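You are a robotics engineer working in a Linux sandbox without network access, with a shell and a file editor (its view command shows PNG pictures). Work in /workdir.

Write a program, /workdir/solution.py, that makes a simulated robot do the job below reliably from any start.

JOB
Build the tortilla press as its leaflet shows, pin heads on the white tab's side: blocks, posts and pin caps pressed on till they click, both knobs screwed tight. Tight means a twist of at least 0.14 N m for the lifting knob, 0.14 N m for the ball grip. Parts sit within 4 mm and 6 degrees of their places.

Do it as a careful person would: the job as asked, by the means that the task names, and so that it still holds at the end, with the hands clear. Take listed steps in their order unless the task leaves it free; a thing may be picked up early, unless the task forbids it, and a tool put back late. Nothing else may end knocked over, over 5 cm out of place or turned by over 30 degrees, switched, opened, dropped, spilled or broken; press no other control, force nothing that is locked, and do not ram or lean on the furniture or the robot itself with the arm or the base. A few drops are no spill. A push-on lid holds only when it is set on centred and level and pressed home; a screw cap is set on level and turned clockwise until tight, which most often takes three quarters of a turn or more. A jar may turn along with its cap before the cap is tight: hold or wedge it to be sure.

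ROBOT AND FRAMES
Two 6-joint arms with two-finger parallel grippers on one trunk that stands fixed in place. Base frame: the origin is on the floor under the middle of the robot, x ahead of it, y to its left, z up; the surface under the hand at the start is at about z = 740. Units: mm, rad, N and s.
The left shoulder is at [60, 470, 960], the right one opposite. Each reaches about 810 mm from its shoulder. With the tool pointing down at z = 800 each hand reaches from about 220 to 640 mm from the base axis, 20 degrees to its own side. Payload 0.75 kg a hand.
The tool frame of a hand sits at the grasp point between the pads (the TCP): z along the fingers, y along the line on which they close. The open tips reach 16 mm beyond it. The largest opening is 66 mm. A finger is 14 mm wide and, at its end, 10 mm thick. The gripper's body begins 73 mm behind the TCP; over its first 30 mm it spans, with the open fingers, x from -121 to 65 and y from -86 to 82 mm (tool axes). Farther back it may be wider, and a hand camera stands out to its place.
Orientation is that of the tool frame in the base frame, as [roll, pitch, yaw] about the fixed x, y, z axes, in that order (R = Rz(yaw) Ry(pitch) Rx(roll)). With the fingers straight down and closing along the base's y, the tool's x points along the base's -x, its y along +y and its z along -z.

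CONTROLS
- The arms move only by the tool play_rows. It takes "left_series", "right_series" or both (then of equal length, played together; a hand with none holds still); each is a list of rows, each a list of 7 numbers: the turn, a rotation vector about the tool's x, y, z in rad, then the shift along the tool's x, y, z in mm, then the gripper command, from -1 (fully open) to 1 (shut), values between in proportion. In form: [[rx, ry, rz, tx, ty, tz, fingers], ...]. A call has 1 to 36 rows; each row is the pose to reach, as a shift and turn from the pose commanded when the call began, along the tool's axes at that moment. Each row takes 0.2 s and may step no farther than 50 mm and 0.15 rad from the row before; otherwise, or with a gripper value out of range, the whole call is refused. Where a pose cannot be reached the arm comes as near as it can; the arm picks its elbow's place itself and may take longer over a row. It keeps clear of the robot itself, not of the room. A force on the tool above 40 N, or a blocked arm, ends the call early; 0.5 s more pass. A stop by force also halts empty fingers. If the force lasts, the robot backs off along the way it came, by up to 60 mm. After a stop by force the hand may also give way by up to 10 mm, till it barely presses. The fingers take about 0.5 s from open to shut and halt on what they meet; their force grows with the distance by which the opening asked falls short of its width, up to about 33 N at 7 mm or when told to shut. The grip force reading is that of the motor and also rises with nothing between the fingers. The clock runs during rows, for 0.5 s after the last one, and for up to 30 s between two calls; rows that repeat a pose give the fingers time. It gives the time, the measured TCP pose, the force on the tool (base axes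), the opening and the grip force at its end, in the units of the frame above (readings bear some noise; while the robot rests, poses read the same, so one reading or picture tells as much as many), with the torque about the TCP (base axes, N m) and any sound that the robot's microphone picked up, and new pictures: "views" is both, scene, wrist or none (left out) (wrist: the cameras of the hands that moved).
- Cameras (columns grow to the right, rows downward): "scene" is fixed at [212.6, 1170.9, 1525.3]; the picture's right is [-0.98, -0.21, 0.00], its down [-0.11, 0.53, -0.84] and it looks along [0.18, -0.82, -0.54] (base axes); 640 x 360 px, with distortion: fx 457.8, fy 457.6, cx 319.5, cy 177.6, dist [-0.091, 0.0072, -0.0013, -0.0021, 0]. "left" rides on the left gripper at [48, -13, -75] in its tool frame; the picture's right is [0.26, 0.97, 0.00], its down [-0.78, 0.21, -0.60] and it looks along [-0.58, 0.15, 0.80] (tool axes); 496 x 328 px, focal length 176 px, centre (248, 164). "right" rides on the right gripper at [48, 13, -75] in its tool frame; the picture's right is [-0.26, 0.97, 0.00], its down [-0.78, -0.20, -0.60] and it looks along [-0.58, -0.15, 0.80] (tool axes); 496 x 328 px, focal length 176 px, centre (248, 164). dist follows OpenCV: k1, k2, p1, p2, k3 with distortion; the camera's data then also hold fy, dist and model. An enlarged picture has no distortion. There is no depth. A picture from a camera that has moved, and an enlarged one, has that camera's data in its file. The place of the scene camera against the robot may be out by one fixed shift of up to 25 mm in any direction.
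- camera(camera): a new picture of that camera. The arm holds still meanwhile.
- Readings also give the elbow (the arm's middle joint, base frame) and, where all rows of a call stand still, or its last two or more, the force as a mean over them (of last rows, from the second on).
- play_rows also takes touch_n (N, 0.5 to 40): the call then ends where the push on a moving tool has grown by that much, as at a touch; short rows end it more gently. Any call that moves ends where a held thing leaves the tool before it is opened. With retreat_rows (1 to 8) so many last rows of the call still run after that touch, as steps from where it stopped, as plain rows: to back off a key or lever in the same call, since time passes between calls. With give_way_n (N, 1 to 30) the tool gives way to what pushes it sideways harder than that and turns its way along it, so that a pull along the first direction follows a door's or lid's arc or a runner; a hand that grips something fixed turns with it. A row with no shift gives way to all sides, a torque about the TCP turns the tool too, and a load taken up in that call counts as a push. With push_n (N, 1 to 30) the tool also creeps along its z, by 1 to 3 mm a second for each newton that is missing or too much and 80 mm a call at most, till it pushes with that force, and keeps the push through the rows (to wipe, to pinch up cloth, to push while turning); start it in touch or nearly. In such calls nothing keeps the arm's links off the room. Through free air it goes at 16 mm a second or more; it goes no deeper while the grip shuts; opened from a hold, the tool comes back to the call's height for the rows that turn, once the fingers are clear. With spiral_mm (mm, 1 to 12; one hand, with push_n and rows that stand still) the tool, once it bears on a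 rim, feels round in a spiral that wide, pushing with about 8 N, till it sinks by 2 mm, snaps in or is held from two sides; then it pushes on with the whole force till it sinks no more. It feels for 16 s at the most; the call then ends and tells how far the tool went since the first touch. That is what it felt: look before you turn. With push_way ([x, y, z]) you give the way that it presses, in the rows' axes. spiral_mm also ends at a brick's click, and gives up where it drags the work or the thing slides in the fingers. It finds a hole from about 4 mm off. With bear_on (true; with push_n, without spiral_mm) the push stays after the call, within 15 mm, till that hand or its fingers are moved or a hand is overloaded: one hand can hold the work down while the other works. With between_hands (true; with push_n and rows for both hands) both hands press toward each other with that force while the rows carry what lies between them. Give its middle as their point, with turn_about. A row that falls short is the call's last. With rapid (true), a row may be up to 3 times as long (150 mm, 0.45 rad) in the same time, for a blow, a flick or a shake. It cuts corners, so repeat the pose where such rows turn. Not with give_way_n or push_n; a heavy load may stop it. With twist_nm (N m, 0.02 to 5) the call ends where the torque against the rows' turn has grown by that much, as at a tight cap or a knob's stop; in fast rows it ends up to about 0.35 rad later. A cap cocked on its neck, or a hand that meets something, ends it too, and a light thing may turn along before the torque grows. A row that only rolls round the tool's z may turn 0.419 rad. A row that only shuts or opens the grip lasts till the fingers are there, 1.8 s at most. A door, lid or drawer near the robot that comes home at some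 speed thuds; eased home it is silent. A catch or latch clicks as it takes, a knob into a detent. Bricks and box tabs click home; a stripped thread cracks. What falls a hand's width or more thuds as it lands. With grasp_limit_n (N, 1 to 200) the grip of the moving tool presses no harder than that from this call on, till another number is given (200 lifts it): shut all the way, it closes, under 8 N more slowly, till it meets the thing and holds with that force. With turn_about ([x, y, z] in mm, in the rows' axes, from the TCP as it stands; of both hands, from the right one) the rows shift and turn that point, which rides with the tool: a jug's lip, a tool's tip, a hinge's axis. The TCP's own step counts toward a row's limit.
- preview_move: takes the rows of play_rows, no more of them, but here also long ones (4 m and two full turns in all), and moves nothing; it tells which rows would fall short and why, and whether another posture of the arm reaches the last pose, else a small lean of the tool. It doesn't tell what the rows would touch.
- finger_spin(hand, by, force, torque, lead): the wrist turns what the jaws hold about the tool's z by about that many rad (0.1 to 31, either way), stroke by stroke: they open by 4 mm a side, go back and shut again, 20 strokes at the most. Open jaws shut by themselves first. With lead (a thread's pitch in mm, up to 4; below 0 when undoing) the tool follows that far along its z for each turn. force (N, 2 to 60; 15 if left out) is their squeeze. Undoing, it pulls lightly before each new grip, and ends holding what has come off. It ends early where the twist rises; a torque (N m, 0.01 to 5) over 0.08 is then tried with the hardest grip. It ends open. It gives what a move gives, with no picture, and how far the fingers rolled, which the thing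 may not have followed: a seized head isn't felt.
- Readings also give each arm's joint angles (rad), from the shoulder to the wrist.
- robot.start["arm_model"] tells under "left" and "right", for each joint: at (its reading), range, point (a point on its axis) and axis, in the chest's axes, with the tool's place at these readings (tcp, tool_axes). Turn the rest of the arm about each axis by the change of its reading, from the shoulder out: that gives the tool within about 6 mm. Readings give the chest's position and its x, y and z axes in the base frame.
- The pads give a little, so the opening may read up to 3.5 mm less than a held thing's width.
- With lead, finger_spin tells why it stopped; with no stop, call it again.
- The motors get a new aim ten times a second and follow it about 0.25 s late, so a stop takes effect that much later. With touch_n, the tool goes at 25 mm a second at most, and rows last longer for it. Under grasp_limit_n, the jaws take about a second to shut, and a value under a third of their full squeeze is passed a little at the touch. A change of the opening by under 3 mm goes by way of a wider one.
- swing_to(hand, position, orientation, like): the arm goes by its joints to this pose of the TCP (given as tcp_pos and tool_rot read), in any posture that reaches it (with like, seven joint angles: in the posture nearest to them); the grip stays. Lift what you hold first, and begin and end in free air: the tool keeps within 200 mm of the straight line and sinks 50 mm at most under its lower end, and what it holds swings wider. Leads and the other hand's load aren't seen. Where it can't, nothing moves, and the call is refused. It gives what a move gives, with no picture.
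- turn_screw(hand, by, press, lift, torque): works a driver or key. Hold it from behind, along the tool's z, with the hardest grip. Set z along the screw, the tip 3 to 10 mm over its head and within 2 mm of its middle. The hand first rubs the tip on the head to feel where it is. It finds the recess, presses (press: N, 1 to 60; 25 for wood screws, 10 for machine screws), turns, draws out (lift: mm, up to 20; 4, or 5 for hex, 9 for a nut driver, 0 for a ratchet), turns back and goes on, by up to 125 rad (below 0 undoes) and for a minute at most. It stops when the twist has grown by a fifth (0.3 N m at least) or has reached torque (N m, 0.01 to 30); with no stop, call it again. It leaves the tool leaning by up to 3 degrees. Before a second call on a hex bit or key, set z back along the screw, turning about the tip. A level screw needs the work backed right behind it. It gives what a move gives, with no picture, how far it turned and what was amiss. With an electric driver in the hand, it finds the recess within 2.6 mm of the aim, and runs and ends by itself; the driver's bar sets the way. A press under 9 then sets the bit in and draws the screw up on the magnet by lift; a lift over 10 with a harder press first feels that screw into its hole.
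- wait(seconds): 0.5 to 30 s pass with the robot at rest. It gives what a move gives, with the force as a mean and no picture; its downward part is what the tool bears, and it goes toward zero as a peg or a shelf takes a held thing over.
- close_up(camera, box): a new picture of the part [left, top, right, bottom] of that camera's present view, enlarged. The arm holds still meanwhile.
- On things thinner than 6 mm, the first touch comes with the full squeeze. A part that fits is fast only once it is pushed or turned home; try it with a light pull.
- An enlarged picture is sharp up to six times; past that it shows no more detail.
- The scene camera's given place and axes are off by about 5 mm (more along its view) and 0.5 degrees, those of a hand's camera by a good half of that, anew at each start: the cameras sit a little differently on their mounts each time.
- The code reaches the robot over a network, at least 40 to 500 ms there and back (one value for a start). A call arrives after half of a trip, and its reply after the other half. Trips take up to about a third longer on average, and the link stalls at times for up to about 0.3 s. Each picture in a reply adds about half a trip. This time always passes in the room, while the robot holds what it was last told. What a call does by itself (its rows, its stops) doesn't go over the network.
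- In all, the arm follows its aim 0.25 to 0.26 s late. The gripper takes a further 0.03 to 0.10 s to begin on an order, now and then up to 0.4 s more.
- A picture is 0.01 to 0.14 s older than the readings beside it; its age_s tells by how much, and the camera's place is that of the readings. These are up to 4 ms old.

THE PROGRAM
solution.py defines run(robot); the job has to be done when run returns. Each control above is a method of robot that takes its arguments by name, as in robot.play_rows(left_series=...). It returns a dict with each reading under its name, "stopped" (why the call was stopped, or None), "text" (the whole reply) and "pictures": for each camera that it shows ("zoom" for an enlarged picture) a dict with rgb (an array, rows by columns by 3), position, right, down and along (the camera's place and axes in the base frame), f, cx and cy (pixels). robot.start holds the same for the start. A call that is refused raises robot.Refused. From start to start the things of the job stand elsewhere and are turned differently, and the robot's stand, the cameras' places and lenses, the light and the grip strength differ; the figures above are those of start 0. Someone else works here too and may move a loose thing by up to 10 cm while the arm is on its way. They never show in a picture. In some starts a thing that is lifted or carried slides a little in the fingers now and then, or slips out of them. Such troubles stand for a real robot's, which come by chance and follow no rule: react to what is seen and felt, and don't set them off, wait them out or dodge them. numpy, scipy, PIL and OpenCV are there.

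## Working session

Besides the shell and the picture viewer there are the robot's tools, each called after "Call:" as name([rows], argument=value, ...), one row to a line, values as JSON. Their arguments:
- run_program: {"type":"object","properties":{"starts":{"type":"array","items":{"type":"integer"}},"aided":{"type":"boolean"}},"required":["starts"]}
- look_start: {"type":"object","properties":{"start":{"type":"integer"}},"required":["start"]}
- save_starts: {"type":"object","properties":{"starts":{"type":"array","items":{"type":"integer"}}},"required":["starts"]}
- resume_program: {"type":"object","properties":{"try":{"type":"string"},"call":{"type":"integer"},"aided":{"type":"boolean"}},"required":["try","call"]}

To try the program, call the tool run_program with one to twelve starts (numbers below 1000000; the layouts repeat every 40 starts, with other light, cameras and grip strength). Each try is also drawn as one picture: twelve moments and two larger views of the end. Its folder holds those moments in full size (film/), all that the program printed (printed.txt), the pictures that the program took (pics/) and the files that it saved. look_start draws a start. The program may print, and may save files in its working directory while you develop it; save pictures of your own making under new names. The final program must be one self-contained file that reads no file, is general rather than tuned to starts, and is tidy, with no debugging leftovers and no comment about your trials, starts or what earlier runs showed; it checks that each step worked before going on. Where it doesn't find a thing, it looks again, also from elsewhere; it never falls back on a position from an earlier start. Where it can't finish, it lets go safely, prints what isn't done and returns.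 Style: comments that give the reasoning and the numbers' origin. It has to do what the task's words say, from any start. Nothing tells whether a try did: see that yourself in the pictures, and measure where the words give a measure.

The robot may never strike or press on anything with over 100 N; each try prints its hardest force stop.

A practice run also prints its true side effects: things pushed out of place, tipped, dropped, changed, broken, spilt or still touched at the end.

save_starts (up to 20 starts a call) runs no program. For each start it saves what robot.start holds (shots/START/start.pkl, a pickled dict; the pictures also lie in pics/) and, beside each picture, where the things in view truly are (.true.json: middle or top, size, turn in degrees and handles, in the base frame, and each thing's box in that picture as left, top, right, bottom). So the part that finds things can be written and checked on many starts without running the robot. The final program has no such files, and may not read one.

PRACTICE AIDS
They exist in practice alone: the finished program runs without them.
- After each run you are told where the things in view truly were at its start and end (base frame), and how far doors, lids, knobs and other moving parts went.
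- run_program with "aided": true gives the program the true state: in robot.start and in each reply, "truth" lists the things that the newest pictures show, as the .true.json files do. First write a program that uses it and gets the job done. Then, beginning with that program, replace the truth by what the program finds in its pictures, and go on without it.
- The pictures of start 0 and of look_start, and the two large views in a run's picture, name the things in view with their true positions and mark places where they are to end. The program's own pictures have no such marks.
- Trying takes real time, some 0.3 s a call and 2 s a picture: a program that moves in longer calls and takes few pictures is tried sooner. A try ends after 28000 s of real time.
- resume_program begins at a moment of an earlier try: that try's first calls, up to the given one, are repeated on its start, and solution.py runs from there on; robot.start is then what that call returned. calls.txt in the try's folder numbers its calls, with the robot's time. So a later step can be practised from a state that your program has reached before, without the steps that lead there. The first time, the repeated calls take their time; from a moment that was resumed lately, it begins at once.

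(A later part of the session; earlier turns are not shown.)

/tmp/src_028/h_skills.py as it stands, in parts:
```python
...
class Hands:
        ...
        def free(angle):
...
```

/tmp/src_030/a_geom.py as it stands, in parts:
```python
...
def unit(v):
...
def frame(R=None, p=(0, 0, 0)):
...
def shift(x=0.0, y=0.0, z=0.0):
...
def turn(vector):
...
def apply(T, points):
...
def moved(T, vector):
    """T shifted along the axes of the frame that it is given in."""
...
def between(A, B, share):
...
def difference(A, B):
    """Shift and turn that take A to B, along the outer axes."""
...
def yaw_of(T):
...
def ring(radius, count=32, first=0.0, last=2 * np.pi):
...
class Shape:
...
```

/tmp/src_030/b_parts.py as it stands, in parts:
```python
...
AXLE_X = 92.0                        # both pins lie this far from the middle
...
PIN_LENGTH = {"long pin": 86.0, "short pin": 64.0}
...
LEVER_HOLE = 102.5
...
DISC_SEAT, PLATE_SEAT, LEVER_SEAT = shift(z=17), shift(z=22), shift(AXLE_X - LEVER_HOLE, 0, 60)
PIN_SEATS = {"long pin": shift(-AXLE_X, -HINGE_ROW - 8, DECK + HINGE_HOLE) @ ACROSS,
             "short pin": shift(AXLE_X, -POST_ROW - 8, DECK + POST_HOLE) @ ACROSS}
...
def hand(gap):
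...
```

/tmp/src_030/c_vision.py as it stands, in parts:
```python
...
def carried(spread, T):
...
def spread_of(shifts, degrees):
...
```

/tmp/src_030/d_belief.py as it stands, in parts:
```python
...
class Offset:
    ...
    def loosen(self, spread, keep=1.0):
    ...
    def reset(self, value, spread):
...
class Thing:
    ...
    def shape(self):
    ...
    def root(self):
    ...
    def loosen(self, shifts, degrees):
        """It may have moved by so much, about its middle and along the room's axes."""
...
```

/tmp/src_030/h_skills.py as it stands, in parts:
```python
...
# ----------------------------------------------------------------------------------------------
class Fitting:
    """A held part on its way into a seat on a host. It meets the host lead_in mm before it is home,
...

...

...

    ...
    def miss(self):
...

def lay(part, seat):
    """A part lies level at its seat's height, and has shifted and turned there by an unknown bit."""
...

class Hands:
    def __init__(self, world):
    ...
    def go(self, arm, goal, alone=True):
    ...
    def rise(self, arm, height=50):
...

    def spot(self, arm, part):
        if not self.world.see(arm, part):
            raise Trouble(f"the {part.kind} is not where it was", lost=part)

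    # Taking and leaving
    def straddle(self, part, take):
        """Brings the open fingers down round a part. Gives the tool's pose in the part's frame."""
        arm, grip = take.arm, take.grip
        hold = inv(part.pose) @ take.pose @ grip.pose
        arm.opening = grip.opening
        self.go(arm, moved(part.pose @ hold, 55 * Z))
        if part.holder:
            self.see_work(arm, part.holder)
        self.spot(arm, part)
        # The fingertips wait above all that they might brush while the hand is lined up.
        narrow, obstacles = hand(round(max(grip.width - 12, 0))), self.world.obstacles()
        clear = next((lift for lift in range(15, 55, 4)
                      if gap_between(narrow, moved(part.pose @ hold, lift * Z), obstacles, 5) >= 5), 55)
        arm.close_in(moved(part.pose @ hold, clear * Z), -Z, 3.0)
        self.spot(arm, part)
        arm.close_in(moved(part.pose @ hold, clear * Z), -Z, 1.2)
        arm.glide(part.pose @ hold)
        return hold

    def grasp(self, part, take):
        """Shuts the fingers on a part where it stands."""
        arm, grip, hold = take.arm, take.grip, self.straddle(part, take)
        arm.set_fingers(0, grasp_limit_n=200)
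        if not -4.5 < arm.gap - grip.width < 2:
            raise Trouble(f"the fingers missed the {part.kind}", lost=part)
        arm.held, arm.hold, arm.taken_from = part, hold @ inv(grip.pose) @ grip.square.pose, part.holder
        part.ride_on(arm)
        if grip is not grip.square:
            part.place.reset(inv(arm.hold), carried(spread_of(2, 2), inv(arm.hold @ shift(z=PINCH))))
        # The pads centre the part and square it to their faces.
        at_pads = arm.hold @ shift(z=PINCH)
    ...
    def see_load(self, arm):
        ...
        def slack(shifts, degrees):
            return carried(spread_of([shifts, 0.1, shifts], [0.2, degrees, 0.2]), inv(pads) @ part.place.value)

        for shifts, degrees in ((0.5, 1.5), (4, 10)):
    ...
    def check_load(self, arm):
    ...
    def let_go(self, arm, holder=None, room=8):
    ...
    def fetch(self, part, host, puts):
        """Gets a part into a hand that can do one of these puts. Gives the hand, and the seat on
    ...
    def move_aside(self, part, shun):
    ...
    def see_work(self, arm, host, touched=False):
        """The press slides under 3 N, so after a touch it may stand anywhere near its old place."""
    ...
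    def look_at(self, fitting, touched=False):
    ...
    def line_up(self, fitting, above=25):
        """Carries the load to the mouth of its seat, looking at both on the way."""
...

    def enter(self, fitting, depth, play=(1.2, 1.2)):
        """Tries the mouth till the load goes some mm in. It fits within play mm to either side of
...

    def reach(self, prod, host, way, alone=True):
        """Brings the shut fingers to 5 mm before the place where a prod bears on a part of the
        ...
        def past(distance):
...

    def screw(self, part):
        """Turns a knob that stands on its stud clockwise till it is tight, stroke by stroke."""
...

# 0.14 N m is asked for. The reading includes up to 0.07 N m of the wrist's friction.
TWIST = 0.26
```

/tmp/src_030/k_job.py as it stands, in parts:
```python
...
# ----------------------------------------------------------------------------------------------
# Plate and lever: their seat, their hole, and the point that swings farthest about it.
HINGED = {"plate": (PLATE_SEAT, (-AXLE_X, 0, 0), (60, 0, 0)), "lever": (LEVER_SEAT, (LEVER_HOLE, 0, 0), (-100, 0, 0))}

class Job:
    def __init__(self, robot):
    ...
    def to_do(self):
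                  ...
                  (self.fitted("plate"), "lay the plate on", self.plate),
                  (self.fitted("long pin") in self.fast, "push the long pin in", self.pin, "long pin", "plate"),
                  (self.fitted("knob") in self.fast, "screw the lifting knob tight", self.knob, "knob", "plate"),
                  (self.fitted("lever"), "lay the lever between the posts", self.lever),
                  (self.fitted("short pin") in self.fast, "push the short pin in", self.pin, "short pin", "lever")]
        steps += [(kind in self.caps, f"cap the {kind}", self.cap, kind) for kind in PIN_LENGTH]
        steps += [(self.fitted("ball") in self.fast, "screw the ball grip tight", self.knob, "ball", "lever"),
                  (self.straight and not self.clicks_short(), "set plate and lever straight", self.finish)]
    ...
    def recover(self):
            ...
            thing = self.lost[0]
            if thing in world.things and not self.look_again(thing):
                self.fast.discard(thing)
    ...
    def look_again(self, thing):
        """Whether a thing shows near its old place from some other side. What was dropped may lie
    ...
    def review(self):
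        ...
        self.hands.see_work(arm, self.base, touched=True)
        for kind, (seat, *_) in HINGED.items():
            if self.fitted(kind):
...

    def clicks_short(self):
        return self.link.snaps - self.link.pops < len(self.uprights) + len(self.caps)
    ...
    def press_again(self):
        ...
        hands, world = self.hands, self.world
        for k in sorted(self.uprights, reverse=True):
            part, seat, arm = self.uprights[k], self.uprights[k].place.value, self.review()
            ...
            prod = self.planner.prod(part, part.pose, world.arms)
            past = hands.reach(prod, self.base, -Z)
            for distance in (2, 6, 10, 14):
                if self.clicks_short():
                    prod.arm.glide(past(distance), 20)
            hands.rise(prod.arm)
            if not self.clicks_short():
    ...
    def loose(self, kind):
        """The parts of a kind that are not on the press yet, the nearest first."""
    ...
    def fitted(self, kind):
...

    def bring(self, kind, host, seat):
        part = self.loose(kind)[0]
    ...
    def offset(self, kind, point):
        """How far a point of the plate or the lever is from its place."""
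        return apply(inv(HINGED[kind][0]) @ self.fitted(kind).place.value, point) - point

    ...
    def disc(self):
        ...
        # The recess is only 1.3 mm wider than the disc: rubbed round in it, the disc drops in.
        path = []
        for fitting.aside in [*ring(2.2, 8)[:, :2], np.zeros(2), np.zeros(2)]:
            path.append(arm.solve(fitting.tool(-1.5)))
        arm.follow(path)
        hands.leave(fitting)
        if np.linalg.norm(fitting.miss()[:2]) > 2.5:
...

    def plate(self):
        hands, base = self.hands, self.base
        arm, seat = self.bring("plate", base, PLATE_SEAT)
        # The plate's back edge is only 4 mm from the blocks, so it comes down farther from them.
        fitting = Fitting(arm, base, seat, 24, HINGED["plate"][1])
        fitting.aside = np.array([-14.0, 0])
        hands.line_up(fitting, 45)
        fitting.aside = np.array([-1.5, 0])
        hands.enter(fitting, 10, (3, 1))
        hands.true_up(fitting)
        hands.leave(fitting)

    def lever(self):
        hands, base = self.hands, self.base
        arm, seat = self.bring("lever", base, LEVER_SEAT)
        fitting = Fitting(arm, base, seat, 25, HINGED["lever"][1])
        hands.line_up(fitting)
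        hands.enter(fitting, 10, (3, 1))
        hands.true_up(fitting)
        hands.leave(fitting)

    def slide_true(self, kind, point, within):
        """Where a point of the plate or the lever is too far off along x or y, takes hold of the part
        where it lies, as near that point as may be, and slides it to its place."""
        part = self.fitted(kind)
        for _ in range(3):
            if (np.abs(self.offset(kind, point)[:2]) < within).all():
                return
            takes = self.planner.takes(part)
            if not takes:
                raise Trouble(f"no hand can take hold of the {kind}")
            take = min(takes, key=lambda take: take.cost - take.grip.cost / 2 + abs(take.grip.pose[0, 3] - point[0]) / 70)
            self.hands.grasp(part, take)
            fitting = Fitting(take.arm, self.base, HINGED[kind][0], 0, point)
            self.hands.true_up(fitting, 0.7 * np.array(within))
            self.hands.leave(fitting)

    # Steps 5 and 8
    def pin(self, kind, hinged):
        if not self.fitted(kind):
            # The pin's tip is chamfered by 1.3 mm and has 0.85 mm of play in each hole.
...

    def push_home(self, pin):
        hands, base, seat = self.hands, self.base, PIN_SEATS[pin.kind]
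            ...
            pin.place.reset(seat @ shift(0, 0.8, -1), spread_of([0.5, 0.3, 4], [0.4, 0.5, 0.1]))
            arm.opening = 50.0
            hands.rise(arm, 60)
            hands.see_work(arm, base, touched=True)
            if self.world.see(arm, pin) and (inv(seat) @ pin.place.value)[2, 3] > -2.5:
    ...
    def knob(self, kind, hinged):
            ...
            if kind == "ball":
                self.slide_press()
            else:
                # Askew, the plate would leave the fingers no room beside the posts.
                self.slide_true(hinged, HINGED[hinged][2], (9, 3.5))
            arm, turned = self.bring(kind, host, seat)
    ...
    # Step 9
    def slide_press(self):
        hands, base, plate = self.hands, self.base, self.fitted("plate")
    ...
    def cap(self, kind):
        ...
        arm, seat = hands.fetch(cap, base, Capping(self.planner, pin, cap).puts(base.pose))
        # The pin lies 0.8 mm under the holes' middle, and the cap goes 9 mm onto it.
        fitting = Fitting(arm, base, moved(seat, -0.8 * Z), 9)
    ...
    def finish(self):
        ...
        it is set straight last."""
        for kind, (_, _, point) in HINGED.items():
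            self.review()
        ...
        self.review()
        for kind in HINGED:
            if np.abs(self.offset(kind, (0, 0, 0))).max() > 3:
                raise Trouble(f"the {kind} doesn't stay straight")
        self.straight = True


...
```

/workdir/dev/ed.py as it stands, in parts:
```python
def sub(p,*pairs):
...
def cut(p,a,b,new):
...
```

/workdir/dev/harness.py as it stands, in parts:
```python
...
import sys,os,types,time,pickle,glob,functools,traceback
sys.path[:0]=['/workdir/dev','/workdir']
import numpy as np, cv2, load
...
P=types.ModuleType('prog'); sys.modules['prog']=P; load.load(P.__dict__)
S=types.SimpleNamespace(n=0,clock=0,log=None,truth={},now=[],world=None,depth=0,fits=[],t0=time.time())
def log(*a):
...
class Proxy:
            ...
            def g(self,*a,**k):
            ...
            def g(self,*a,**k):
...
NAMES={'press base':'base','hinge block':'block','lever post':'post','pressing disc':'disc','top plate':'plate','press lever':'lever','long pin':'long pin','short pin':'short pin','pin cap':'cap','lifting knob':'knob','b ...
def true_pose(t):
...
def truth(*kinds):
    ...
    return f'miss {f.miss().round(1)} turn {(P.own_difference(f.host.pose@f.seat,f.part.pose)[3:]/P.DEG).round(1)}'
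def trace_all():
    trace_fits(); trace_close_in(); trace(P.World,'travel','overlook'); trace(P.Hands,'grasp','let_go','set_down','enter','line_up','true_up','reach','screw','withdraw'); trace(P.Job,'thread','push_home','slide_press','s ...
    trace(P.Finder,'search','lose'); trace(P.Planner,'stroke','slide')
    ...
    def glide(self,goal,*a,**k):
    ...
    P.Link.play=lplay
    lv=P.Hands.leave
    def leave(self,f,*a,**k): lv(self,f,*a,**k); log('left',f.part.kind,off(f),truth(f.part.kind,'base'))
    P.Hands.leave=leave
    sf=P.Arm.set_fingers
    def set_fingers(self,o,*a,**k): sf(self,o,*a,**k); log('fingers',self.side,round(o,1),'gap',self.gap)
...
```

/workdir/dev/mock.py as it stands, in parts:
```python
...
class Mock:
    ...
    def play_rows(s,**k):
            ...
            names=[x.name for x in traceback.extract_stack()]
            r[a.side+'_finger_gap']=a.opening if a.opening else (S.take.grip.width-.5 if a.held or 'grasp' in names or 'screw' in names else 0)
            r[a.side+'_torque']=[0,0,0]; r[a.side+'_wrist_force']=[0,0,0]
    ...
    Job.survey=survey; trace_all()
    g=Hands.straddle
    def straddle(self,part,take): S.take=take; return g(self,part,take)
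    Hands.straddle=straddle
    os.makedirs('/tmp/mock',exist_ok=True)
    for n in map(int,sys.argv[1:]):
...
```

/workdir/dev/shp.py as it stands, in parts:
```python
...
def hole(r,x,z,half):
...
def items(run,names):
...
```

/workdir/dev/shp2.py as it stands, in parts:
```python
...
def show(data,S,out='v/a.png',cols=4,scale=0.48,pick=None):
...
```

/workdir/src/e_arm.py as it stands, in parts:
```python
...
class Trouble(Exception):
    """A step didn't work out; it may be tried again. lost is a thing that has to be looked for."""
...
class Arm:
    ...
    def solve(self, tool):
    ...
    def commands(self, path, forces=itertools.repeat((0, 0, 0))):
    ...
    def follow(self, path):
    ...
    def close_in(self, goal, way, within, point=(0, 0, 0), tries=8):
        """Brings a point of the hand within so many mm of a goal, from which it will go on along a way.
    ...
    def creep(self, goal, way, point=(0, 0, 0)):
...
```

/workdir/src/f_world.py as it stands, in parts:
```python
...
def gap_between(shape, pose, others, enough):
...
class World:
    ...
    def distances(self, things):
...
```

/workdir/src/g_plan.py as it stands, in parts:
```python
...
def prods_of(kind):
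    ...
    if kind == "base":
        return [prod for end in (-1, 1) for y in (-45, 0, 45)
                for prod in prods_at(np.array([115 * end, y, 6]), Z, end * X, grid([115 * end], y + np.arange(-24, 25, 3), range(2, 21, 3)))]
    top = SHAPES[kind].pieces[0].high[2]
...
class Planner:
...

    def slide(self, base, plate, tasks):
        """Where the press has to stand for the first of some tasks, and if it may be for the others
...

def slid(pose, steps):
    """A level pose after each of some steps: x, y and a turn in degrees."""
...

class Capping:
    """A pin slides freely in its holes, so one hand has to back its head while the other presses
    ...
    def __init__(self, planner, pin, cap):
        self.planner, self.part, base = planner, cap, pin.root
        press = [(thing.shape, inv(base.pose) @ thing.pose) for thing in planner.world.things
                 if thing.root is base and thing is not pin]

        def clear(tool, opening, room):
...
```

```bash
cd /workdir; cp -r src /tmp/src_031a; cat > /tmp/e2.py <<'EOF'
import sys; sys.path.insert(0,'/workdir/dev')
from ed import *
sub('src/b_parts.py','''PIN_SEATS = {"long pin"''','''# Plate and lever: their seat, their hole, their tail (which swings farthest), and their pin.
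Hinged = collections.namedtuple("Hinged", "seat hole tail pin")
HINGED = {"plate": Hinged(PLATE_SEAT, -AXLE_X * X, 60 * X, "long pin"),
          "lever": Hinged(LEVER_SEAT, LEVER_HOLE * X, -100 * X, "short pin")}
PIN_SEATS = {"long pin"''')

# ---- skills
cut('src/h_skills.py','def lay(part, seat):','class Hands:','''def lay(part, pose):
    """The plate, the lever or the disc lies level in its seat, within some mm of a pose on the press."""
    seat = HINGED[part.kind].seat if part.kind in HINGED else DISC_SEAT
    off = inv(seat) @ pose
    part.place.reset(seat @ frame(rot(yaw_of(off) * Z), (*off[:2, 3], 0)), spread_of([2, 2, 0.2], [0.1, 0.1, 1.5]))


''')
cut('src/h_skills.py','    def spot(self, arm, part):','    def grasp(self, part, take):','''    def spot(self, arm, part):
        for shifts, degrees in ((0, 0), (3, 3)):
            part.loosen([shifts, shifts, 0], [0, 0, degrees])
            if self.world.see(arm, part):
                return
        raise Trouble(f"the {part.kind} is not where it was", lost=part)

    # Taking and leaving
    def come_down(self, arm, guide, tool, opening, width):
        """Brings the open fingers down round something of a width. The tool's pose is given in the
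        frame of a thing that the camera goes by."""
        def above(lift):
            return moved(guide.pose @ tool, lift * Z)

        look = self.see_work if guide.kind == "base" else self.spot
        arm.opening = opening
        self.go(arm, above(55))
        if guide.holder:
            self.see_work(arm, guide.holder)
        look(arm, guide)
        # The fingertips wait above all that they might brush while the hand is lined up.
        narrow, obstacles = hand(round(max(width - 12, 0))), self.world.obstacles()
        clear = next((lift for lift in range(15, 55, 4) if gap_between(narrow, above(lift), obstacles, 5) >= 5), 55)
        arm.close_in(above(clear), -Z, 3.0)
        look(arm, guide)
        arm.close_in(above(clear), -Z, 1.2)
        arm.glide(above(0))

    def straddle(self, part, take):
        """Gives the tool's pose in the part's frame."""
        hold = inv(part.pose) @ take.pose @ take.grip.pose
        self.come_down(take.arm, part, hold, take.grip.opening, take.grip.width)
        return hold

''')
sub('src/h_skills.py','''            return carried(spread_of([shifts, 0.1, shifts], [0.2, degrees, 0.2]), inv(pads) @ part.place.value)
''','''            spread = carried(spread_of([shifts, 0.1, shifts], [0.2, degrees, 0.2]), inv(pads) @ part.place.value)
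            # The lever is carried level, so it doesn't slide lengthwise, and its ends hardly show.
            scale = np.r_[0.1 if part.kind == "lever" else 1, np.ones(5)]
            return spread * np.outer(scale, scale)
''')
cut('src/h_skills.py','    def enter(self, fitting, depth, play=(1.2, 1.2)):','    def reach(self, prod, host, way, alone=True):','''    def rub(self, fitting, shorts, sways):
        """Moves the load through some depths, swayed to the sides, so that it drops off a rim."""
        aside, path = fitting.aside, []
        for short, sway in zip(shorts, sways):
            fitting.aside = aside + sway
            path.append(fitting.arm.solve(fitting.tool(short)))
        fitting.aside = aside
        fitting.arm.follow(path + 2 * [fitting.arm.solve(fitting.tool(shorts[-1]))])

    def enter(self, fitting, depth, play=(1.2, 1.2), sway=0.0):
        """Tries the mouth till the load goes some mm in. It fits within play mm to either side of
        a place that is known to about 1 mm. Each miss makes the places round it less likely."""
        arm, start = fitting.arm, fitting.aside
        places = np.array(list(itertools.product(np.arange(-3.5, 3.6, 0.5), repeat=2)))

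        def fits(place):
            return np.exp(-0.5 * (((places - place) / play) ** 2).sum(1))

        def inside():
            return fitting.short() < fitting.lead_in - depth / 2

        odds = 1 / (1 + (places ** 2).sum(1) / 3) ** 2.5
        for _ in range(12):
            fitting.aside = start + max(places, key=lambda place: odds @ fits(place))
            arm.close_in(fitting.tool(fitting.lead_in + 3), fitting.way, 0.9, fitting.nose, tries=4)
            if sway:
                self.rub(fitting, fitting.lead_in + np.linspace(1, 1 - depth, 17), ring(sway, 16, 0, 4 * np.pi)[:, :2] * [0, 1])
            for more in (0, 1):
                arm.glide(fitting.tool(fitting.lead_in - depth - more), 20)
                if inside():
                    break
            tried = fitting.miss()[:2] - start
            self.see_work(arm, fitting.host, touched=True)
            # A pin is best seen while its tip is free.
            if fitting.part.kind not in PIN_LENGTH:
                self.check_load(arm)
            if inside():
                fitting.aside = (fitting.aside + start + tried) / 2
                return
            odds *= 1 - 0.85 * fits(tried)
            arm.glide(fitting.tool(fitting.lead_in + 5))
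            self.look_at(fitting)
        raise Trouble(f"the {fitting.part.kind} doesn't go in")

    def lay_down(self, fitting):
        """Lowers the plate or the lever into its seat, and inches its hole into line with the others."""
        arm, fitting.aside = fitting.arm, np.zeros(2)
        arm.glide(fitting.tool(-1.5), 20)
        for _ in range(2):
            self.see_work(arm, fitting.host, touched=True)
            off = fitting.miss()[0]
            if abs(off) < 0.9:
                break
            arm.creep(fitting.tool(-1.5), -np.sign(off) * (fitting.host.pose @ fitting.seat)[:3, 0], fitting.nose)
        self.leave(fitting)

    def leave(self, fitting):
        self.let_go(fitting.arm, fitting.host)
        self.inspect(fitting.arm, fitting.part, fitting.part.place.value)

    def inspect(self, arm, part, pose):
        """Looks from above, past the open fingers, at a part that was left in a pose on the press."""
        lay(part, pose)
        self.rise(arm)
        arm.opening = OPEN
        self.rise(arm)
        self.see_work(arm, part.holder, touched=True)
        self.spot(arm, part)

    def centre(self, part, take, slide):
        """Brings the fingers down where they would hold the plate or the lever if it lay straight.
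        Shut lightly, they swing it there. Then they slide it along the press by so many mm."""
        arm, grip, base, seat = take.arm, take.grip, part.holder, HINGED[part.kind].seat
        along, across, _ = apply(inv(seat) @ part.place.value, grip.pose[:3, 3]) - grip.pose[:3, 3]
        self.come_down(arm, base, seat @ shift(along) @ grip.pose, min(grip.opening + 2 * abs(across), OPEN), grip.width)
        arm.set_fingers(0, grasp_limit_n=12)
        if abs(arm.gap - grip.width) > 4:
            raise Trouble(f"the fingers missed the {part.kind}", lost=part)
        if slide:
            arm.creep(moved(arm.pose, slide * base.pose[:3, 0]), np.sign(slide) * base.pose[:3, 0])
        arm.set_fingers(arm.gap + 10, grasp_limit_n=200)
        self.inspect(arm, part, seat @ shift(along + slide))

''')
sub('src/h_skills.py','''    def screw(self, part):''','''    def slide(self, base, prods, way):
        """Takes the press through some poses on the table, squeezed by its ends between both hands.
        It slides under about 6 N."""
        arms, tools = [prod.arm for prod in prods], [prod.grip.pose for prod in prods]
        inwards = [-np.sign(tool[0, 3]) * X for tool in tools]
        for prod, inward in zip(prods, inwards):
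            self.reach(prod, base, inward, alone=prod is prods[0])

        def play(poses, pasts, forces):
            """Each hand leans towards the other, so that the squeeze doesn't turn the press."""
            moves = {}
            for arm, tool, other, inward in zip(arms, tools, tools[::-1], inwards):
                path = [arm.solve(pose @ moved(tool, past * inward)) for pose, past in zip(poses, pasts)]
                towards = unit((other - tool)[:3, 3] * [1, 1, 0])
                moves[arm] = arm.commands(path, [force * pose[:3, :3] @ towards for pose, force in zip(poses, forces)])
            self.world.link.play(moves)

        # Steps of 5 mm, at the hands too.
        poses = [base.pose]
        for goal in way[[12, -1]]:
            step = difference(poses[-1], goal)
            count = int((np.linalg.norm(step[:3]) + 130 * abs(step[5])) / 5) + 1
            poses += [between(poses[-1], goal, (k + 1) / count) for k in range(count)]
        try:
            play(8 * poses[:1], (-4, -3, -2, -1, 0, 0, 0, 0), (0, 0, 0, 0, 2, 4, SQUEEZE, SQUEEZE))
            # The faces are where the hands have met them.
            tools = [moved(tool, inward * ((inv(base.pose) @ arm.pose - tool)[:3, 3] @ inward))
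                     for arm, tool, inward in zip(arms, tools, inwards)]
            for k in range(1, len(poses), 36):
                play(poses[k:k + 36], 36 * [0], 36 * [SQUEEZE])
        finally:
            there = between(*(arm.pose @ inv(tool) for arm, tool in zip(arms, tools)), 0.5)
            base.place.value = frame(rot(yaw_of(there) * Z), np.r_[there[:2, 3], base.pose[2, 3]])
            base.loosen([4, 4, 0], [0, 0, 2])
            tools = [inv(base.pose) @ arm.pose for arm in arms]
            play(7 * [base.pose], (0, 0, 0, -3, -7, -11, -12), (4, 2, 0, 0, 0, 0, 0))
        for arm in arms:
            self.rise(arm, 90)

    def screw(self, part):''')
cut('src/h_skills.py','\n\n# 0.14 N m is asked for.',None,'')
sub('src/h_skills.py','''class Fitting:''','''TWIST = 0.26     # 0.14 N m is asked for; the reading includes up to 0.07 N m of the wrist's friction
SQUEEZE = 7.0    # in N, on the press while it is slid


class Fitting:''')

# ---- planning
sub('src/g_plan.py','for end in (-1, 1) for y in (-45, 0, 45)\n','for end in (-1, 1) for y in (-58, -45, 0, 45, 58)\n',
 'grid([115 * end], y + np.arange(-24, 25, 3), range(2, 21, 3))','grid([115 * end], range(-75, 76, 3), range(2, 21, 3))')
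cut('src/g_plan.py','    def slide(self, base, plate, tasks):','def slid(pose, steps):','''    def end_prods(self, base):
        """For each arm, the prods on its end of the base that keep 7 mm from all else."""
        others = self.world.obstacles(skip=[base]) + [(Shape(base.shape.pieces[1:]), base.pose)]

        def clear(tool, end):
            return apply(tool, HAND_CORNERS)[:, 2].min() > 8 and all(
                gap_between(hand(0), base.pose @ moved(tool, before), others, 7) >= 7 for before in (0 * X, (12 * end, 0, 30)))

        ends = [arm.sign * np.sign(base.pose[1, 0]) for arm in self.world.arms]
        return [[prod for prod in PRODS["base"] if end * prod.pose[0, 3] > 0 and clear(prod.pose, end)] for end in ends]

    def squeeze(self, ends, way):
        """The best pair of such prods for taking the press through some poses. They should face each other."""
        rest, options = [(thing.shape, thing.pose) for thing in self.world.things if thing.root.kind == "rest"], []
        for arm, prods in zip(self.world.arms, ends):
            holds = [Hold(awkward(arm, way @ prod.pose).max(), arm, prod, way[0]) for prod in prods]
            holds = (hold for hold in sorted(holds, key=lambda hold: hold.cost) if np.isfinite(hold.cost)
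                     and all(gap_between(hand(0), tool, rest, 8) >= 8 for tool in way[1::2] @ hold.grip.pose))
            options.append(list(itertools.islice(holds, 12)))
        pairs = [(a.cost + b.cost + abs(a.grip.pose - b.grip.pose)[1, 3] / 40, (a, b)) for a, b in itertools.product(*options)]
        return next(((cost, (a, b)) for cost, (a, b) in sorted(pairs, key=lambda pair: pair[0])
                     if gap_between(hand(0), a.grip.pose, [(hand(0), b.grip.pose)], 20) >= 20), (np.inf, None))

    def slide(self, base, tasks):
        """Where the press has to stand for the first of some tasks, and if it may be for the others
        too: the prods that take it there, and its poses on the way. None if it stands well."""
        world, start, limits = self.world, base.pose, (np.inf, 12.0, 12.0)
        if tasks[0].costs(start) < 3 and self.plan(tasks[0].part, tasks[0].puts(start), RELAY)[0] < 10:
            return None
        steps = np.array([(0, 0, 0), *itertools.product(range(-120, 61, 10), range(-280, 121, 20), range(-60, 61, 10))])
        poses, ends = slid(start, steps), self.end_prods(base)
        working = sum(np.minimum(task.costs(poses), limit) for task, limit in zip(tasks, limits))
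        useful = np.r_[True, np.isfinite(working[1:])]
        steps, poses, working = steps[useful], poses[useful], working[useful]
        holding = sum(np.min([awkward(arm, poses @ prod.pose) for prod in prods] + [np.full(len(poses), np.inf)], 0)
                      for arm, prods in zip(world.arms, ends))
        sliding = 3 + np.hypot(*steps.T[:2]) / 250 + np.abs(steps[:, 2]) / 40
        sliding[0] = holding[0] = 0
        # It goes straight, or sideways last, or sideways first. It should stay 12 mm from the rest and
        # 20 mm from the table's edges; the ball can be moved out of the way.
        shares, ways = np.linspace(0, 1, 13)[:, None], {}
        turns = [np.vstack([shares * first, first + shares * (1 - first)]) for first in np.array([(0.5,) * 3, (1, 0, 1), (0, 1, 0)])]
        rest, ball = (world.distances(thing for thing in world.all(kind) if thing.root is not base) for kind in ("rest", "ball"))
        for k in 1 + np.flatnonzero(np.isfinite(holding)[1:]):
            options = slid(start, steps[k] * np.array(turns))
            rim = np.swapaxes(options[..., :2, :] @ PRESS_RIM.T, -1, -2)
            edges = np.minimum(rim - world.corner, world.corner + (395, 775) - rim)[..., :-3, :].min((1, 2, 3))
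            costs = (np.clip(12 - rest(rim).min((1, 2)), 0, None) / 5) ** 2 + (np.clip(20 - edges, 0, None) / 5) ** 2
            costs += 2 * RELAY * (ball(rim).min((1, 2)) < 15) + [0, 0.2, 0.2]
            ways[k], sliding[k] = options[np.argmin(costs)], sliding[k] + costs.min()
        # What it takes to fetch the parts is worked out for few places, and taken to hold round each.
        best, guesses = (np.inf, None), working + sliding + holding / 2
        for tried in range(40):
            k = np.argmin(guesses)
            if guesses[k] >= min(best[0] - tried / 3, 50):
                break
            cost, prods = self.squeeze(ends, ways[k]) if k else (0, None)
            if np.isfinite(cost):
                base.place.value = poses[k]
                cost = cost / 2 + sliding[k] + sum(min(self.plan(task.part, task.puts(poses[k]), RELAY)[0], limit)
                                                   for task, limit in zip(tasks, limits))
                base.place.value = start
            if cost < best[0]:
                best = (cost, prods and (prods, ways[k]))
            guesses += np.clip(cost - guesses[k], 0, 8) * np.exp(-(((steps - steps[k]) / (50, 50, 30)) ** 2).sum(1))
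            guesses[k] = np.inf
        if np.isinf(best[0]):
            raise Trouble("there is no room to slide the press to where the hands can work on it")
        return best[1]


''')
sub('src/g_plan.py','''        self.planner, self.part, base = planner, cap, pin.root
        press = [(thing.shape, inv(base.pose) @ thing.pose) for thing in planner.world.things
                 if thing.root is base and thing is not pin]
''','''        self.planner, self.pin, self.part = planner, pin, cap
        press = [(thing.shape, seated(thing)) for thing in planner.world.things if thing.root is pin.root and thing is not pin]
''','''class Capping:''','''def seated(thing):
    """A part's pose on the press once plate and lever lie straight."""
    if thing.kind in HINGED:
        return HINGED[thing.kind].seat
    return seated(thing.holder) @ thing.place.value if thing.holder else np.eye(4)


class Capping:''')

# ---- job
cut('src/k_job.py','# Plate and lever: their seat, their hole','class Job:','')
sub('src/k_job.py','''        steps += [(kind in self.caps, f"cap the {kind}", self.cap, kind) for kind in PIN_LENGTH]
''','''        steps += [(len(self.caps) > k, f"press cap {k + 1} on", self.cap) for k in range(2)]
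''','''self.pin, "long pin", "plate"),''','''self.pin, "plate"),''','''self.pin, "short pin", "lever")]''','''self.pin, "lever")]''',
'''            if thing in world.things and not self.look_again(thing):''','''            if thing in world.things and not self.pinned(thing) and not self.look_again(thing):''')
cut('src/k_job.py','        for kind, (seat, *_) in HINGED.items():','    def clicks_short(self):','''        for part in filter(None, map(self.fitted, HINGED)):
            # They can swing by about 3 degrees. Pinned, one that doesn't show is taken to be askew.
            seat, hole, *_ = HINGED[part.kind]
            swung = [seat @ shift(*hole) @ turn(degrees * DEG * Z) @ shift(*-hole) for degrees in (0, 3, -3)]
            for pose in [part.place.value] + swung:
                lay(part, pose)
                if self.world.see(arm, part):
                    break
            else:
                if not self.pinned(part):
                    raise Trouble(f"the {part.kind} is not where it was", lost=part)
        return arm

''')
sub('src/k_job.py','''        for k in sorted(self.uprights, reverse=True):''','''        for k in 2 * sorted(self.uprights, reverse=True):''',
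'''            past = hands.reach(prod, self.base, -Z)
            for distance in (2, 6, 10, 14):
                if self.clicks_short():
                    prod.arm.glide(past(distance), 20)
''','''            past, before = hands.reach(prod, self.base, -Z), self.link.snaps
            # The hand presses with nearly 4 N for each mm.
            for distance in (1, 3.5, 6, 8):
                if self.link.snaps == before and prod.arm.force[2] < 25:
                    prod.arm.glide(past(distance), 20)
''','''    def bring(self, kind, host, seat):''','''    def pinned(self, part):
        return part.kind in HINGED and self.fitted(HINGED[part.kind].pin) in self.fast

    def bring(self, kind, host, seat):''','''        return apply(inv(HINGED[kind][0]) @ self''','''        return apply(inv(HINGED[kind].seat) @ self''',
'''        path = []
        for fitting.aside in [*ring(2.2, 8)[:, :2], np.zeros(2), np.zeros(2)]:
            path.append(arm.solve(fitting.tool(-1.5)))
        arm.follow(path)
''','''        hands.rub(fitting, 9 * [-1.5], ring(2.2, 8)[:, :2])
''')
cut('src/k_job.py','    def plate(self):','    def push_home(self, pin):','''    def plate(self):
        hands, base = self.hands, self.base
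        arm, seat = self.bring("plate", base, PLATE_SEAT)
        # The plate's back edge is only 4 mm from the blocks, so it comes down farther from them.
        fitting = Fitting(arm, base, seat, 24, HINGED["plate"].hole)
        fitting.aside = np.array([-14.0, 0])
        hands.line_up(fitting, 45)
        fitting.aside = np.array([-1.5, 0])
        hands.enter(fitting, 8, (3, 1.5), sway=2.5)
        hands.lay_down(fitting)

    def lever(self):
        hands, base = self.hands, self.base
        self.straighten("plate", 2.5)
        arm, seat = self.bring("lever", base, LEVER_SEAT)
        fitting = Fitting(arm, base, seat, 25, HINGED["lever"].hole)
        hands.line_up(fitting)
        hands.enter(fitting, 10, (3, 1))
        hands.lay_down(fitting)

    def straighten(self, kind, across, along=np.inf):
        """Brings the tail of the plate or the lever within so many mm of its place across the press,
        and its hole along the press. Fingers that are far from the hole set it straightest."""
        part, (_, hole, tail, _) = self.fitted(kind), HINGED[kind]
        for _ in range(3):
            off = self.offset(kind, hole)[0]
            if abs(off) < along and abs(self.offset(kind, tail)[1]) < across:
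                return
            take = cheapest(Hold(take.cost - take.grip.cost / 2 + 200 / abs(take.grip.pose[0, 3] - hole[0]), take.arm, take.grip)
                            for take in self.planner.takes(part))
            if take.arm is None:
                raise Trouble(f"no hand can take hold of the {kind}")
            self.hands.centre(part, take, -off * (abs(off) > along / 2))

    # Steps 5 and 8
    def pin(self, hinged):
        kind = HINGED[hinged].pin
        if not self.fitted(kind):
            # The pin's tip is chamfered by 1.3 mm and has 0.85 mm of play in each hole.
            self.straighten(hinged, 5, 1.6)
            self.thread(self.loose(kind)[0], self.offset(hinged, HINGED[hinged].hole)[0])
        if not self.clicks_short():
            self.push_home(self.fitted(kind))
            self.fast.add(self.fitted(kind))
            self.review()

    def thread(self, pin, offset):
        """Leads a pin through its three holes. Once its tip is in the last, a held pin binds, so it
        is let go 18 mm short of home. offset is how far the middle hole lies off along x."""
        hands, base, home, length, stop = self.hands, self.base, PIN_SEATS[pin.kind], PIN_LENGTH[pin.kind], 18
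        puts = self.planner.puts(pin, base.pose @ home @ shift(z=-stop), (stop - length - 8) * base.pose[:3, 1])
        arm, seat = hands.fetch(pin, base, puts)
        fitting = Fitting(arm, base, seat @ shift(z=stop), length, (0, 0, length), Z)
        hands.line_up(fitting)
        hands.enter(fitting, 8, (2, 2))
        aside, wiggles = fitting.aside, list(ring(1.8, 7, 0, 14 * np.pi / 3)[:, :2])
        middle, short = np.clip(offset, -0.8, 0.8) * seat[0, :2], fitting.short()

        def leave():
            pin.holder = base
            pin.place.reset(home @ shift(0, 0.8, -short), spread_of([0.5, 0.3, 2], [0.4, 0.5, 0.1]))

        try:
            while short > stop + 3 and not self.clicks_short():
                arm.glide(fitting.tool(max(short - 11, stop)), 20)
                hands.see_work(arm, base, touched=True)
                before, short = short, fitting.short()
                fitting.aside = (aside + middle) * short / length
                if short > max(before - 5, stop + 3) and not self.clicks_short():
                    if not wiggles:
                        raise Trouble(f"the {pin.kind} sticks")
                    fitting.aside = fitting.aside + wiggles.pop()
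                    arm.glide(fitting.tool(short + 4), 20)
                    short = fitting.short()
        except Trouble:
            # A pin that slips from the fingers now stays in its holes.
            if not arm.held:
                leave()
            raise
        if short > length - 24:
            raise Trouble(f"the {pin.kind} has knocked something loose")
        hands.let_go(arm, base, 6)
        leave()
        hands.rise(arm)

''')
sub('src/k_job.py','''            arm.opening = 50.0
            hands.rise(arm, 60)
''','''            hands.rise(arm, 40)
            arm.opening = 50.0
            hands.rise(arm, 20)
''','''                self.slide_press()
            else:''','''                self.slide_press([Crowning(self.planner, self.loose(kind)[0])])
            else:''','''self.slide_true(hinged, HINGED[hinged][2], (9, 3.5))''','''self.straighten(hinged, 3.5)''')
cut('src/k_job.py','    def slide_press(self):','        # The pin lies 0.8 mm under','''    def slide_press(self, tasks):
        """Slides the press to where the hands can do the first of these tasks."""
        plan = self.planner.slide(self.base, tasks)
        if plan is None:
            return
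        prods, way = plan
        rims = np.vstack([apply(pose, PRESS_RIM[:, :3]) for pose in way])
        fingers_on_way = [(hand(0), pose @ prod.grip.pose) for pose in way for prod in prods]
        for ball in self.loose("ball"):
            if min(self.world.distances([ball])(rims).min(), gap_between(ball.shape, ball.pose, fingers_on_way, 15)) < 15:
                self.hands.move_aside(ball, [(pose[:3, 3], 185) for pose in way[::5]])
        for prod in prods:
            prod.pose = self.base.pose
        self.hands.slide(self.base, prods, way)
        self.review()

    def cap(self):
        hands, base, cap = self.hands, self.base, self.loose("cap")[0]
        # Askew, they would leave the fingers no room beside the long pin's end.
        self.straighten("plate", 3.5)
        self.straighten("lever", 4.5)
        # The pin that lies best between the arms comes first.
        pins = sorted((self.fitted(kind) for kind in PIN_LENGTH if kind not in self.caps), key=lambda pin: abs(pin.middle[1]))
        tasks = [Capping(self.planner, pin, part) for pin, part in zip(pins, self.loose("cap"))]
        self.slide_press(tasks + [Crowning(self.planner, ball) for ball in self.loose("ball")])
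        pin, kind, before = pins[0], pins[0].kind, self.link.snaps
        arm, seat = hands.fetch(cap, base, tasks[0].puts(base.pose))
''')
cut('src/k_job.py','        for kind, (_, _, point) in HINGED.items():','        for kind in HINGED:\n            if np.abs','''        for kind in HINGED:
            self.review()
            self.straighten(kind, 2.5)
        self.review()
''')
sub('src/k_job.py','''            if np.abs(self.offset(kind, (0, 0, 0))).max() > 3:''','''            if abs(self.offset(kind, HINGED[kind].tail)[1]) > 3.5:''')
sub('src/g_plan.py','self.planner, self.pin, self.part = planner, pin, cap','self.planner, self.part = planner, cap')

# ---- dev
sub('dev/harness.py',"'true_up','reach','screw','withdraw')","'lay_down','centre','slide','reach','screw','withdraw')","'slide_press','slide_true',","'slide_press','straighten',",
"""    lv=P.Hands.leave
    def leave(self,f,*a,**k): lv(self,f,*a,**k); log('left',f.part.kind,off(f),truth(f.part.kind,'base'))
    P.Hands.leave=leave
""","""    lv=P.Hands.inspect
    def inspect(self,arm,part,pose): lv(self,arm,part,pose); log('left',part.kind,lies(part))
    P.Hands.inspect=inspect
    rv=P.Job.review
    def review(self):
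        r=rv(self); log('reviewed',*[k+' '+lies(self.fitted(k)) for k in P.HINGED if self.fitted(k)],'base',self.base.pose[:2,3].round(1),round(P.yaw_of(self.base.pose)/P.DEG,1)); return r
    P.Job.review=review
""","def trace_all():","""def lies(part):
    h=P.HINGED.get(part.kind) or P.Hinged(P.DISC_SEAT,0*P.X,-89*P.Y,0)
    def f(T): return f'hole {(P.apply(P.inv(h.seat)@T,h.hole)-h.hole)[:2].round(1)} tail {(P.apply(P.inv(h.seat)@T,h.tail)-h.tail)[:2].round(1)}'
    t={NAMES[x['name']]:true_pose(x)[1] for x in S.now if NAMES.get(x['name']) in (part.kind,'base')}
    return f(part.place.value)+(' TRUE '+f(P.inv(t['base'])@t[part.kind]) if len(t)==2 else '')
def trace_all():""")
sub('dev/mock.py',"""    g=Hands.straddle
    def straddle(self,part,take): S.take=take; return g(self,part,take)
    Hands.straddle=straddle
""","""    g=Hands.come_down
    def come_down(self,*a): S.width=a[-1]; return g(self,*a)
    Hands.come_down=come_down
""","(S.take.grip.width-.5 if a.held or 'grasp' in names or 'screw' in names else 0)","(S.width-.5 if a.held or 'grasp' in names or 'screw' in names or 'centre' in names else 0)")
EOF
python3 /tmp/e2.py && (python3 dev/mock.py 0 2 4 > /tmp/m1.txt 2>&1 & python3 dev/mock.py 3 5 8 > /tmp/m2.txt 2>&1; wait; cat /tmp/m1.txt /tmp/m2.txt)
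```

```text
corner [ 245. -254.] base [390. 134.]
The tortilla press is built.
0 379 867 cpu 30
corner [ 245. -227.] base [405.  98.]
The tortilla press is built.
2 377 869 cpu 37
corner [ 233. -245.] base [428. 129.]
The tortilla press is built.
4 375 858 cpu 28
corner [ 248. -245.] base [406. 100.]
The tortilla press is built.
3 402 901 cpu 42
corner [ 257. -239.] base [395. 115.]
The tortilla press is built.
5 361 808 cpu 42
corner [ 269. -251.] base [357. 122.]
The tortilla press is built.
8 388 897 cpu 30
```

```bash
cd /workdir; (python3 dev/mock.py 1 6 7 9 10 11 12 > /tmp/m1.txt 2>&1 & python3 dev/mock.py 13 14 15 16 17 18 19 > /tmp/m2.txt 2>&1; wait; cat /tmp/m1.txt /tmp/m2.txt | grep -v corner); for n in $(seq 0 19); do echo "== $n $(grep -c 'plan ' /tmp/mock/$n.txt) plans; $(grep -c 'OUT OF' /tmp/mock/$n.txt) oor"; grep -E 'reviewed' /tmp/mock/$n.txt | sed -E 's/.*base/base/' | uniq | tr '\n' ' '; echo; done
```

```text
The tortilla press is built.
1 400 912 cpu 38
press cap 2 on: no hand can take the cap to its place
The tortilla press is built.
6 395 905 cpu 38
The tortilla press is built.
7 379 860 cpu 40
The tortilla press is built.
9 366 834 cpu 36
The tortilla press is built.
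10 406 922 cpu 38
The tortilla press is built.
11 379 874 cpu 48
The tortilla press is built.
12 367 825 cpu 20
press cap 2 on: no hand can take the cap to its place
The tortilla press is built.
13 388 876 cpu 40
press cap 2 on: no hand can take the cap to its place
press cap 2 on: no hand can take the cap to its place
press cap 2 on: no hand can take the cap to its place
The tortilla press is built.
14 413 953 cpu 61
press cap 2 on: no hand can take the cap to its place
The tortilla press is built.
15 353 804 cpu 32
The tortilla press is built.
16 376 839 cpu 29
The tortilla press is built.
17 385 877 cpu 28
The tortilla press is built.
18 359 796 cpu 35
The tortilla press is built.
19 366 833 cpu 35
== 0 29 plans; 0 oor
base [390. 134.] -94.0 base [388.5 118.2] -52.7 
== 1 32 plans; 0 oor
base [401. 105.] -91.0 base [446.5 152. ] -49.5 
== 2 39 plans; 0 oor
base [405.  98.] -91.0 base [391.7 144.7] -29.0 
== 3 40 plans; 0 oor
base [406. 100.] -91.0 base [392.5 146.7] -29.0 
== 4 24 plans; 0 oor
base [428. 129.] 93.0 base [328.3 -12.1] 93.2 
== 5 44 plans; 0 oor
base [395. 115.] -90.0 base [402.8 120.3] -48.5 
== 6 36 plans; 0 oor
base [378. 107.] -90.0 base [411.  194.8] -27.8 base [397.  141.3] -25.5 
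== 7 42 plans; 0 oor
base [418. 113.] -92.0 base [374.9 138.3] -40.3 
== 8 30 plans; 0 oor
base [357. 122.] 90.0 base [346.5 -38.5] 90.0 
== 9 38 plans; 0 oor
base [427. 119.] -89.0 base [401.9 166.6] -27.0 
== 10 40 plans; 0 oor
base [451. 108.] -92.0 base [423.8 196.3] -29.9 
== 11 41 plans; 0 oor
base [354.  96.] -94.0 base [392.3 120.4] -52.7 
== 12 22 plans; 0 oor
base [352.  48.] -92.0 
== 13 36 plans; 0 oor
base [379. 157.] -101.0 base [413.2 184. ] -39.2 base [458.  154.1] -27.0 
== 14 54 plans; 0 oor
base [353. 224.] -85.0 base [322.6 103.1] -84.7 base [322.3 104.2] -84.4 base [322.  105.2] -84.2 base [342.   44.5] -94.4 
== 15 29 plans; 0 oor
base [352. 147.] -85.0 base [361.2 130.2] -53.7 base [362.1 132.1] -53.4 
== 16 27 plans; 0 oor
base [395. 215.] -90.0 base [391.7 140. ] -48.5 
== 17 28 plans; 0 oor
base [372. 122.] -91.0 base [410.9 106. ] -59.9 
== 18 30 plans; 0 oor
base [421. 276.] -90.0 base [411.5  75.8] -79.4 base [400.9 199.1] -78.9 
== 19 35 plans; 0 oor
base [435. 104.] -95.0 base [384.3 107.8] -53.7 
```

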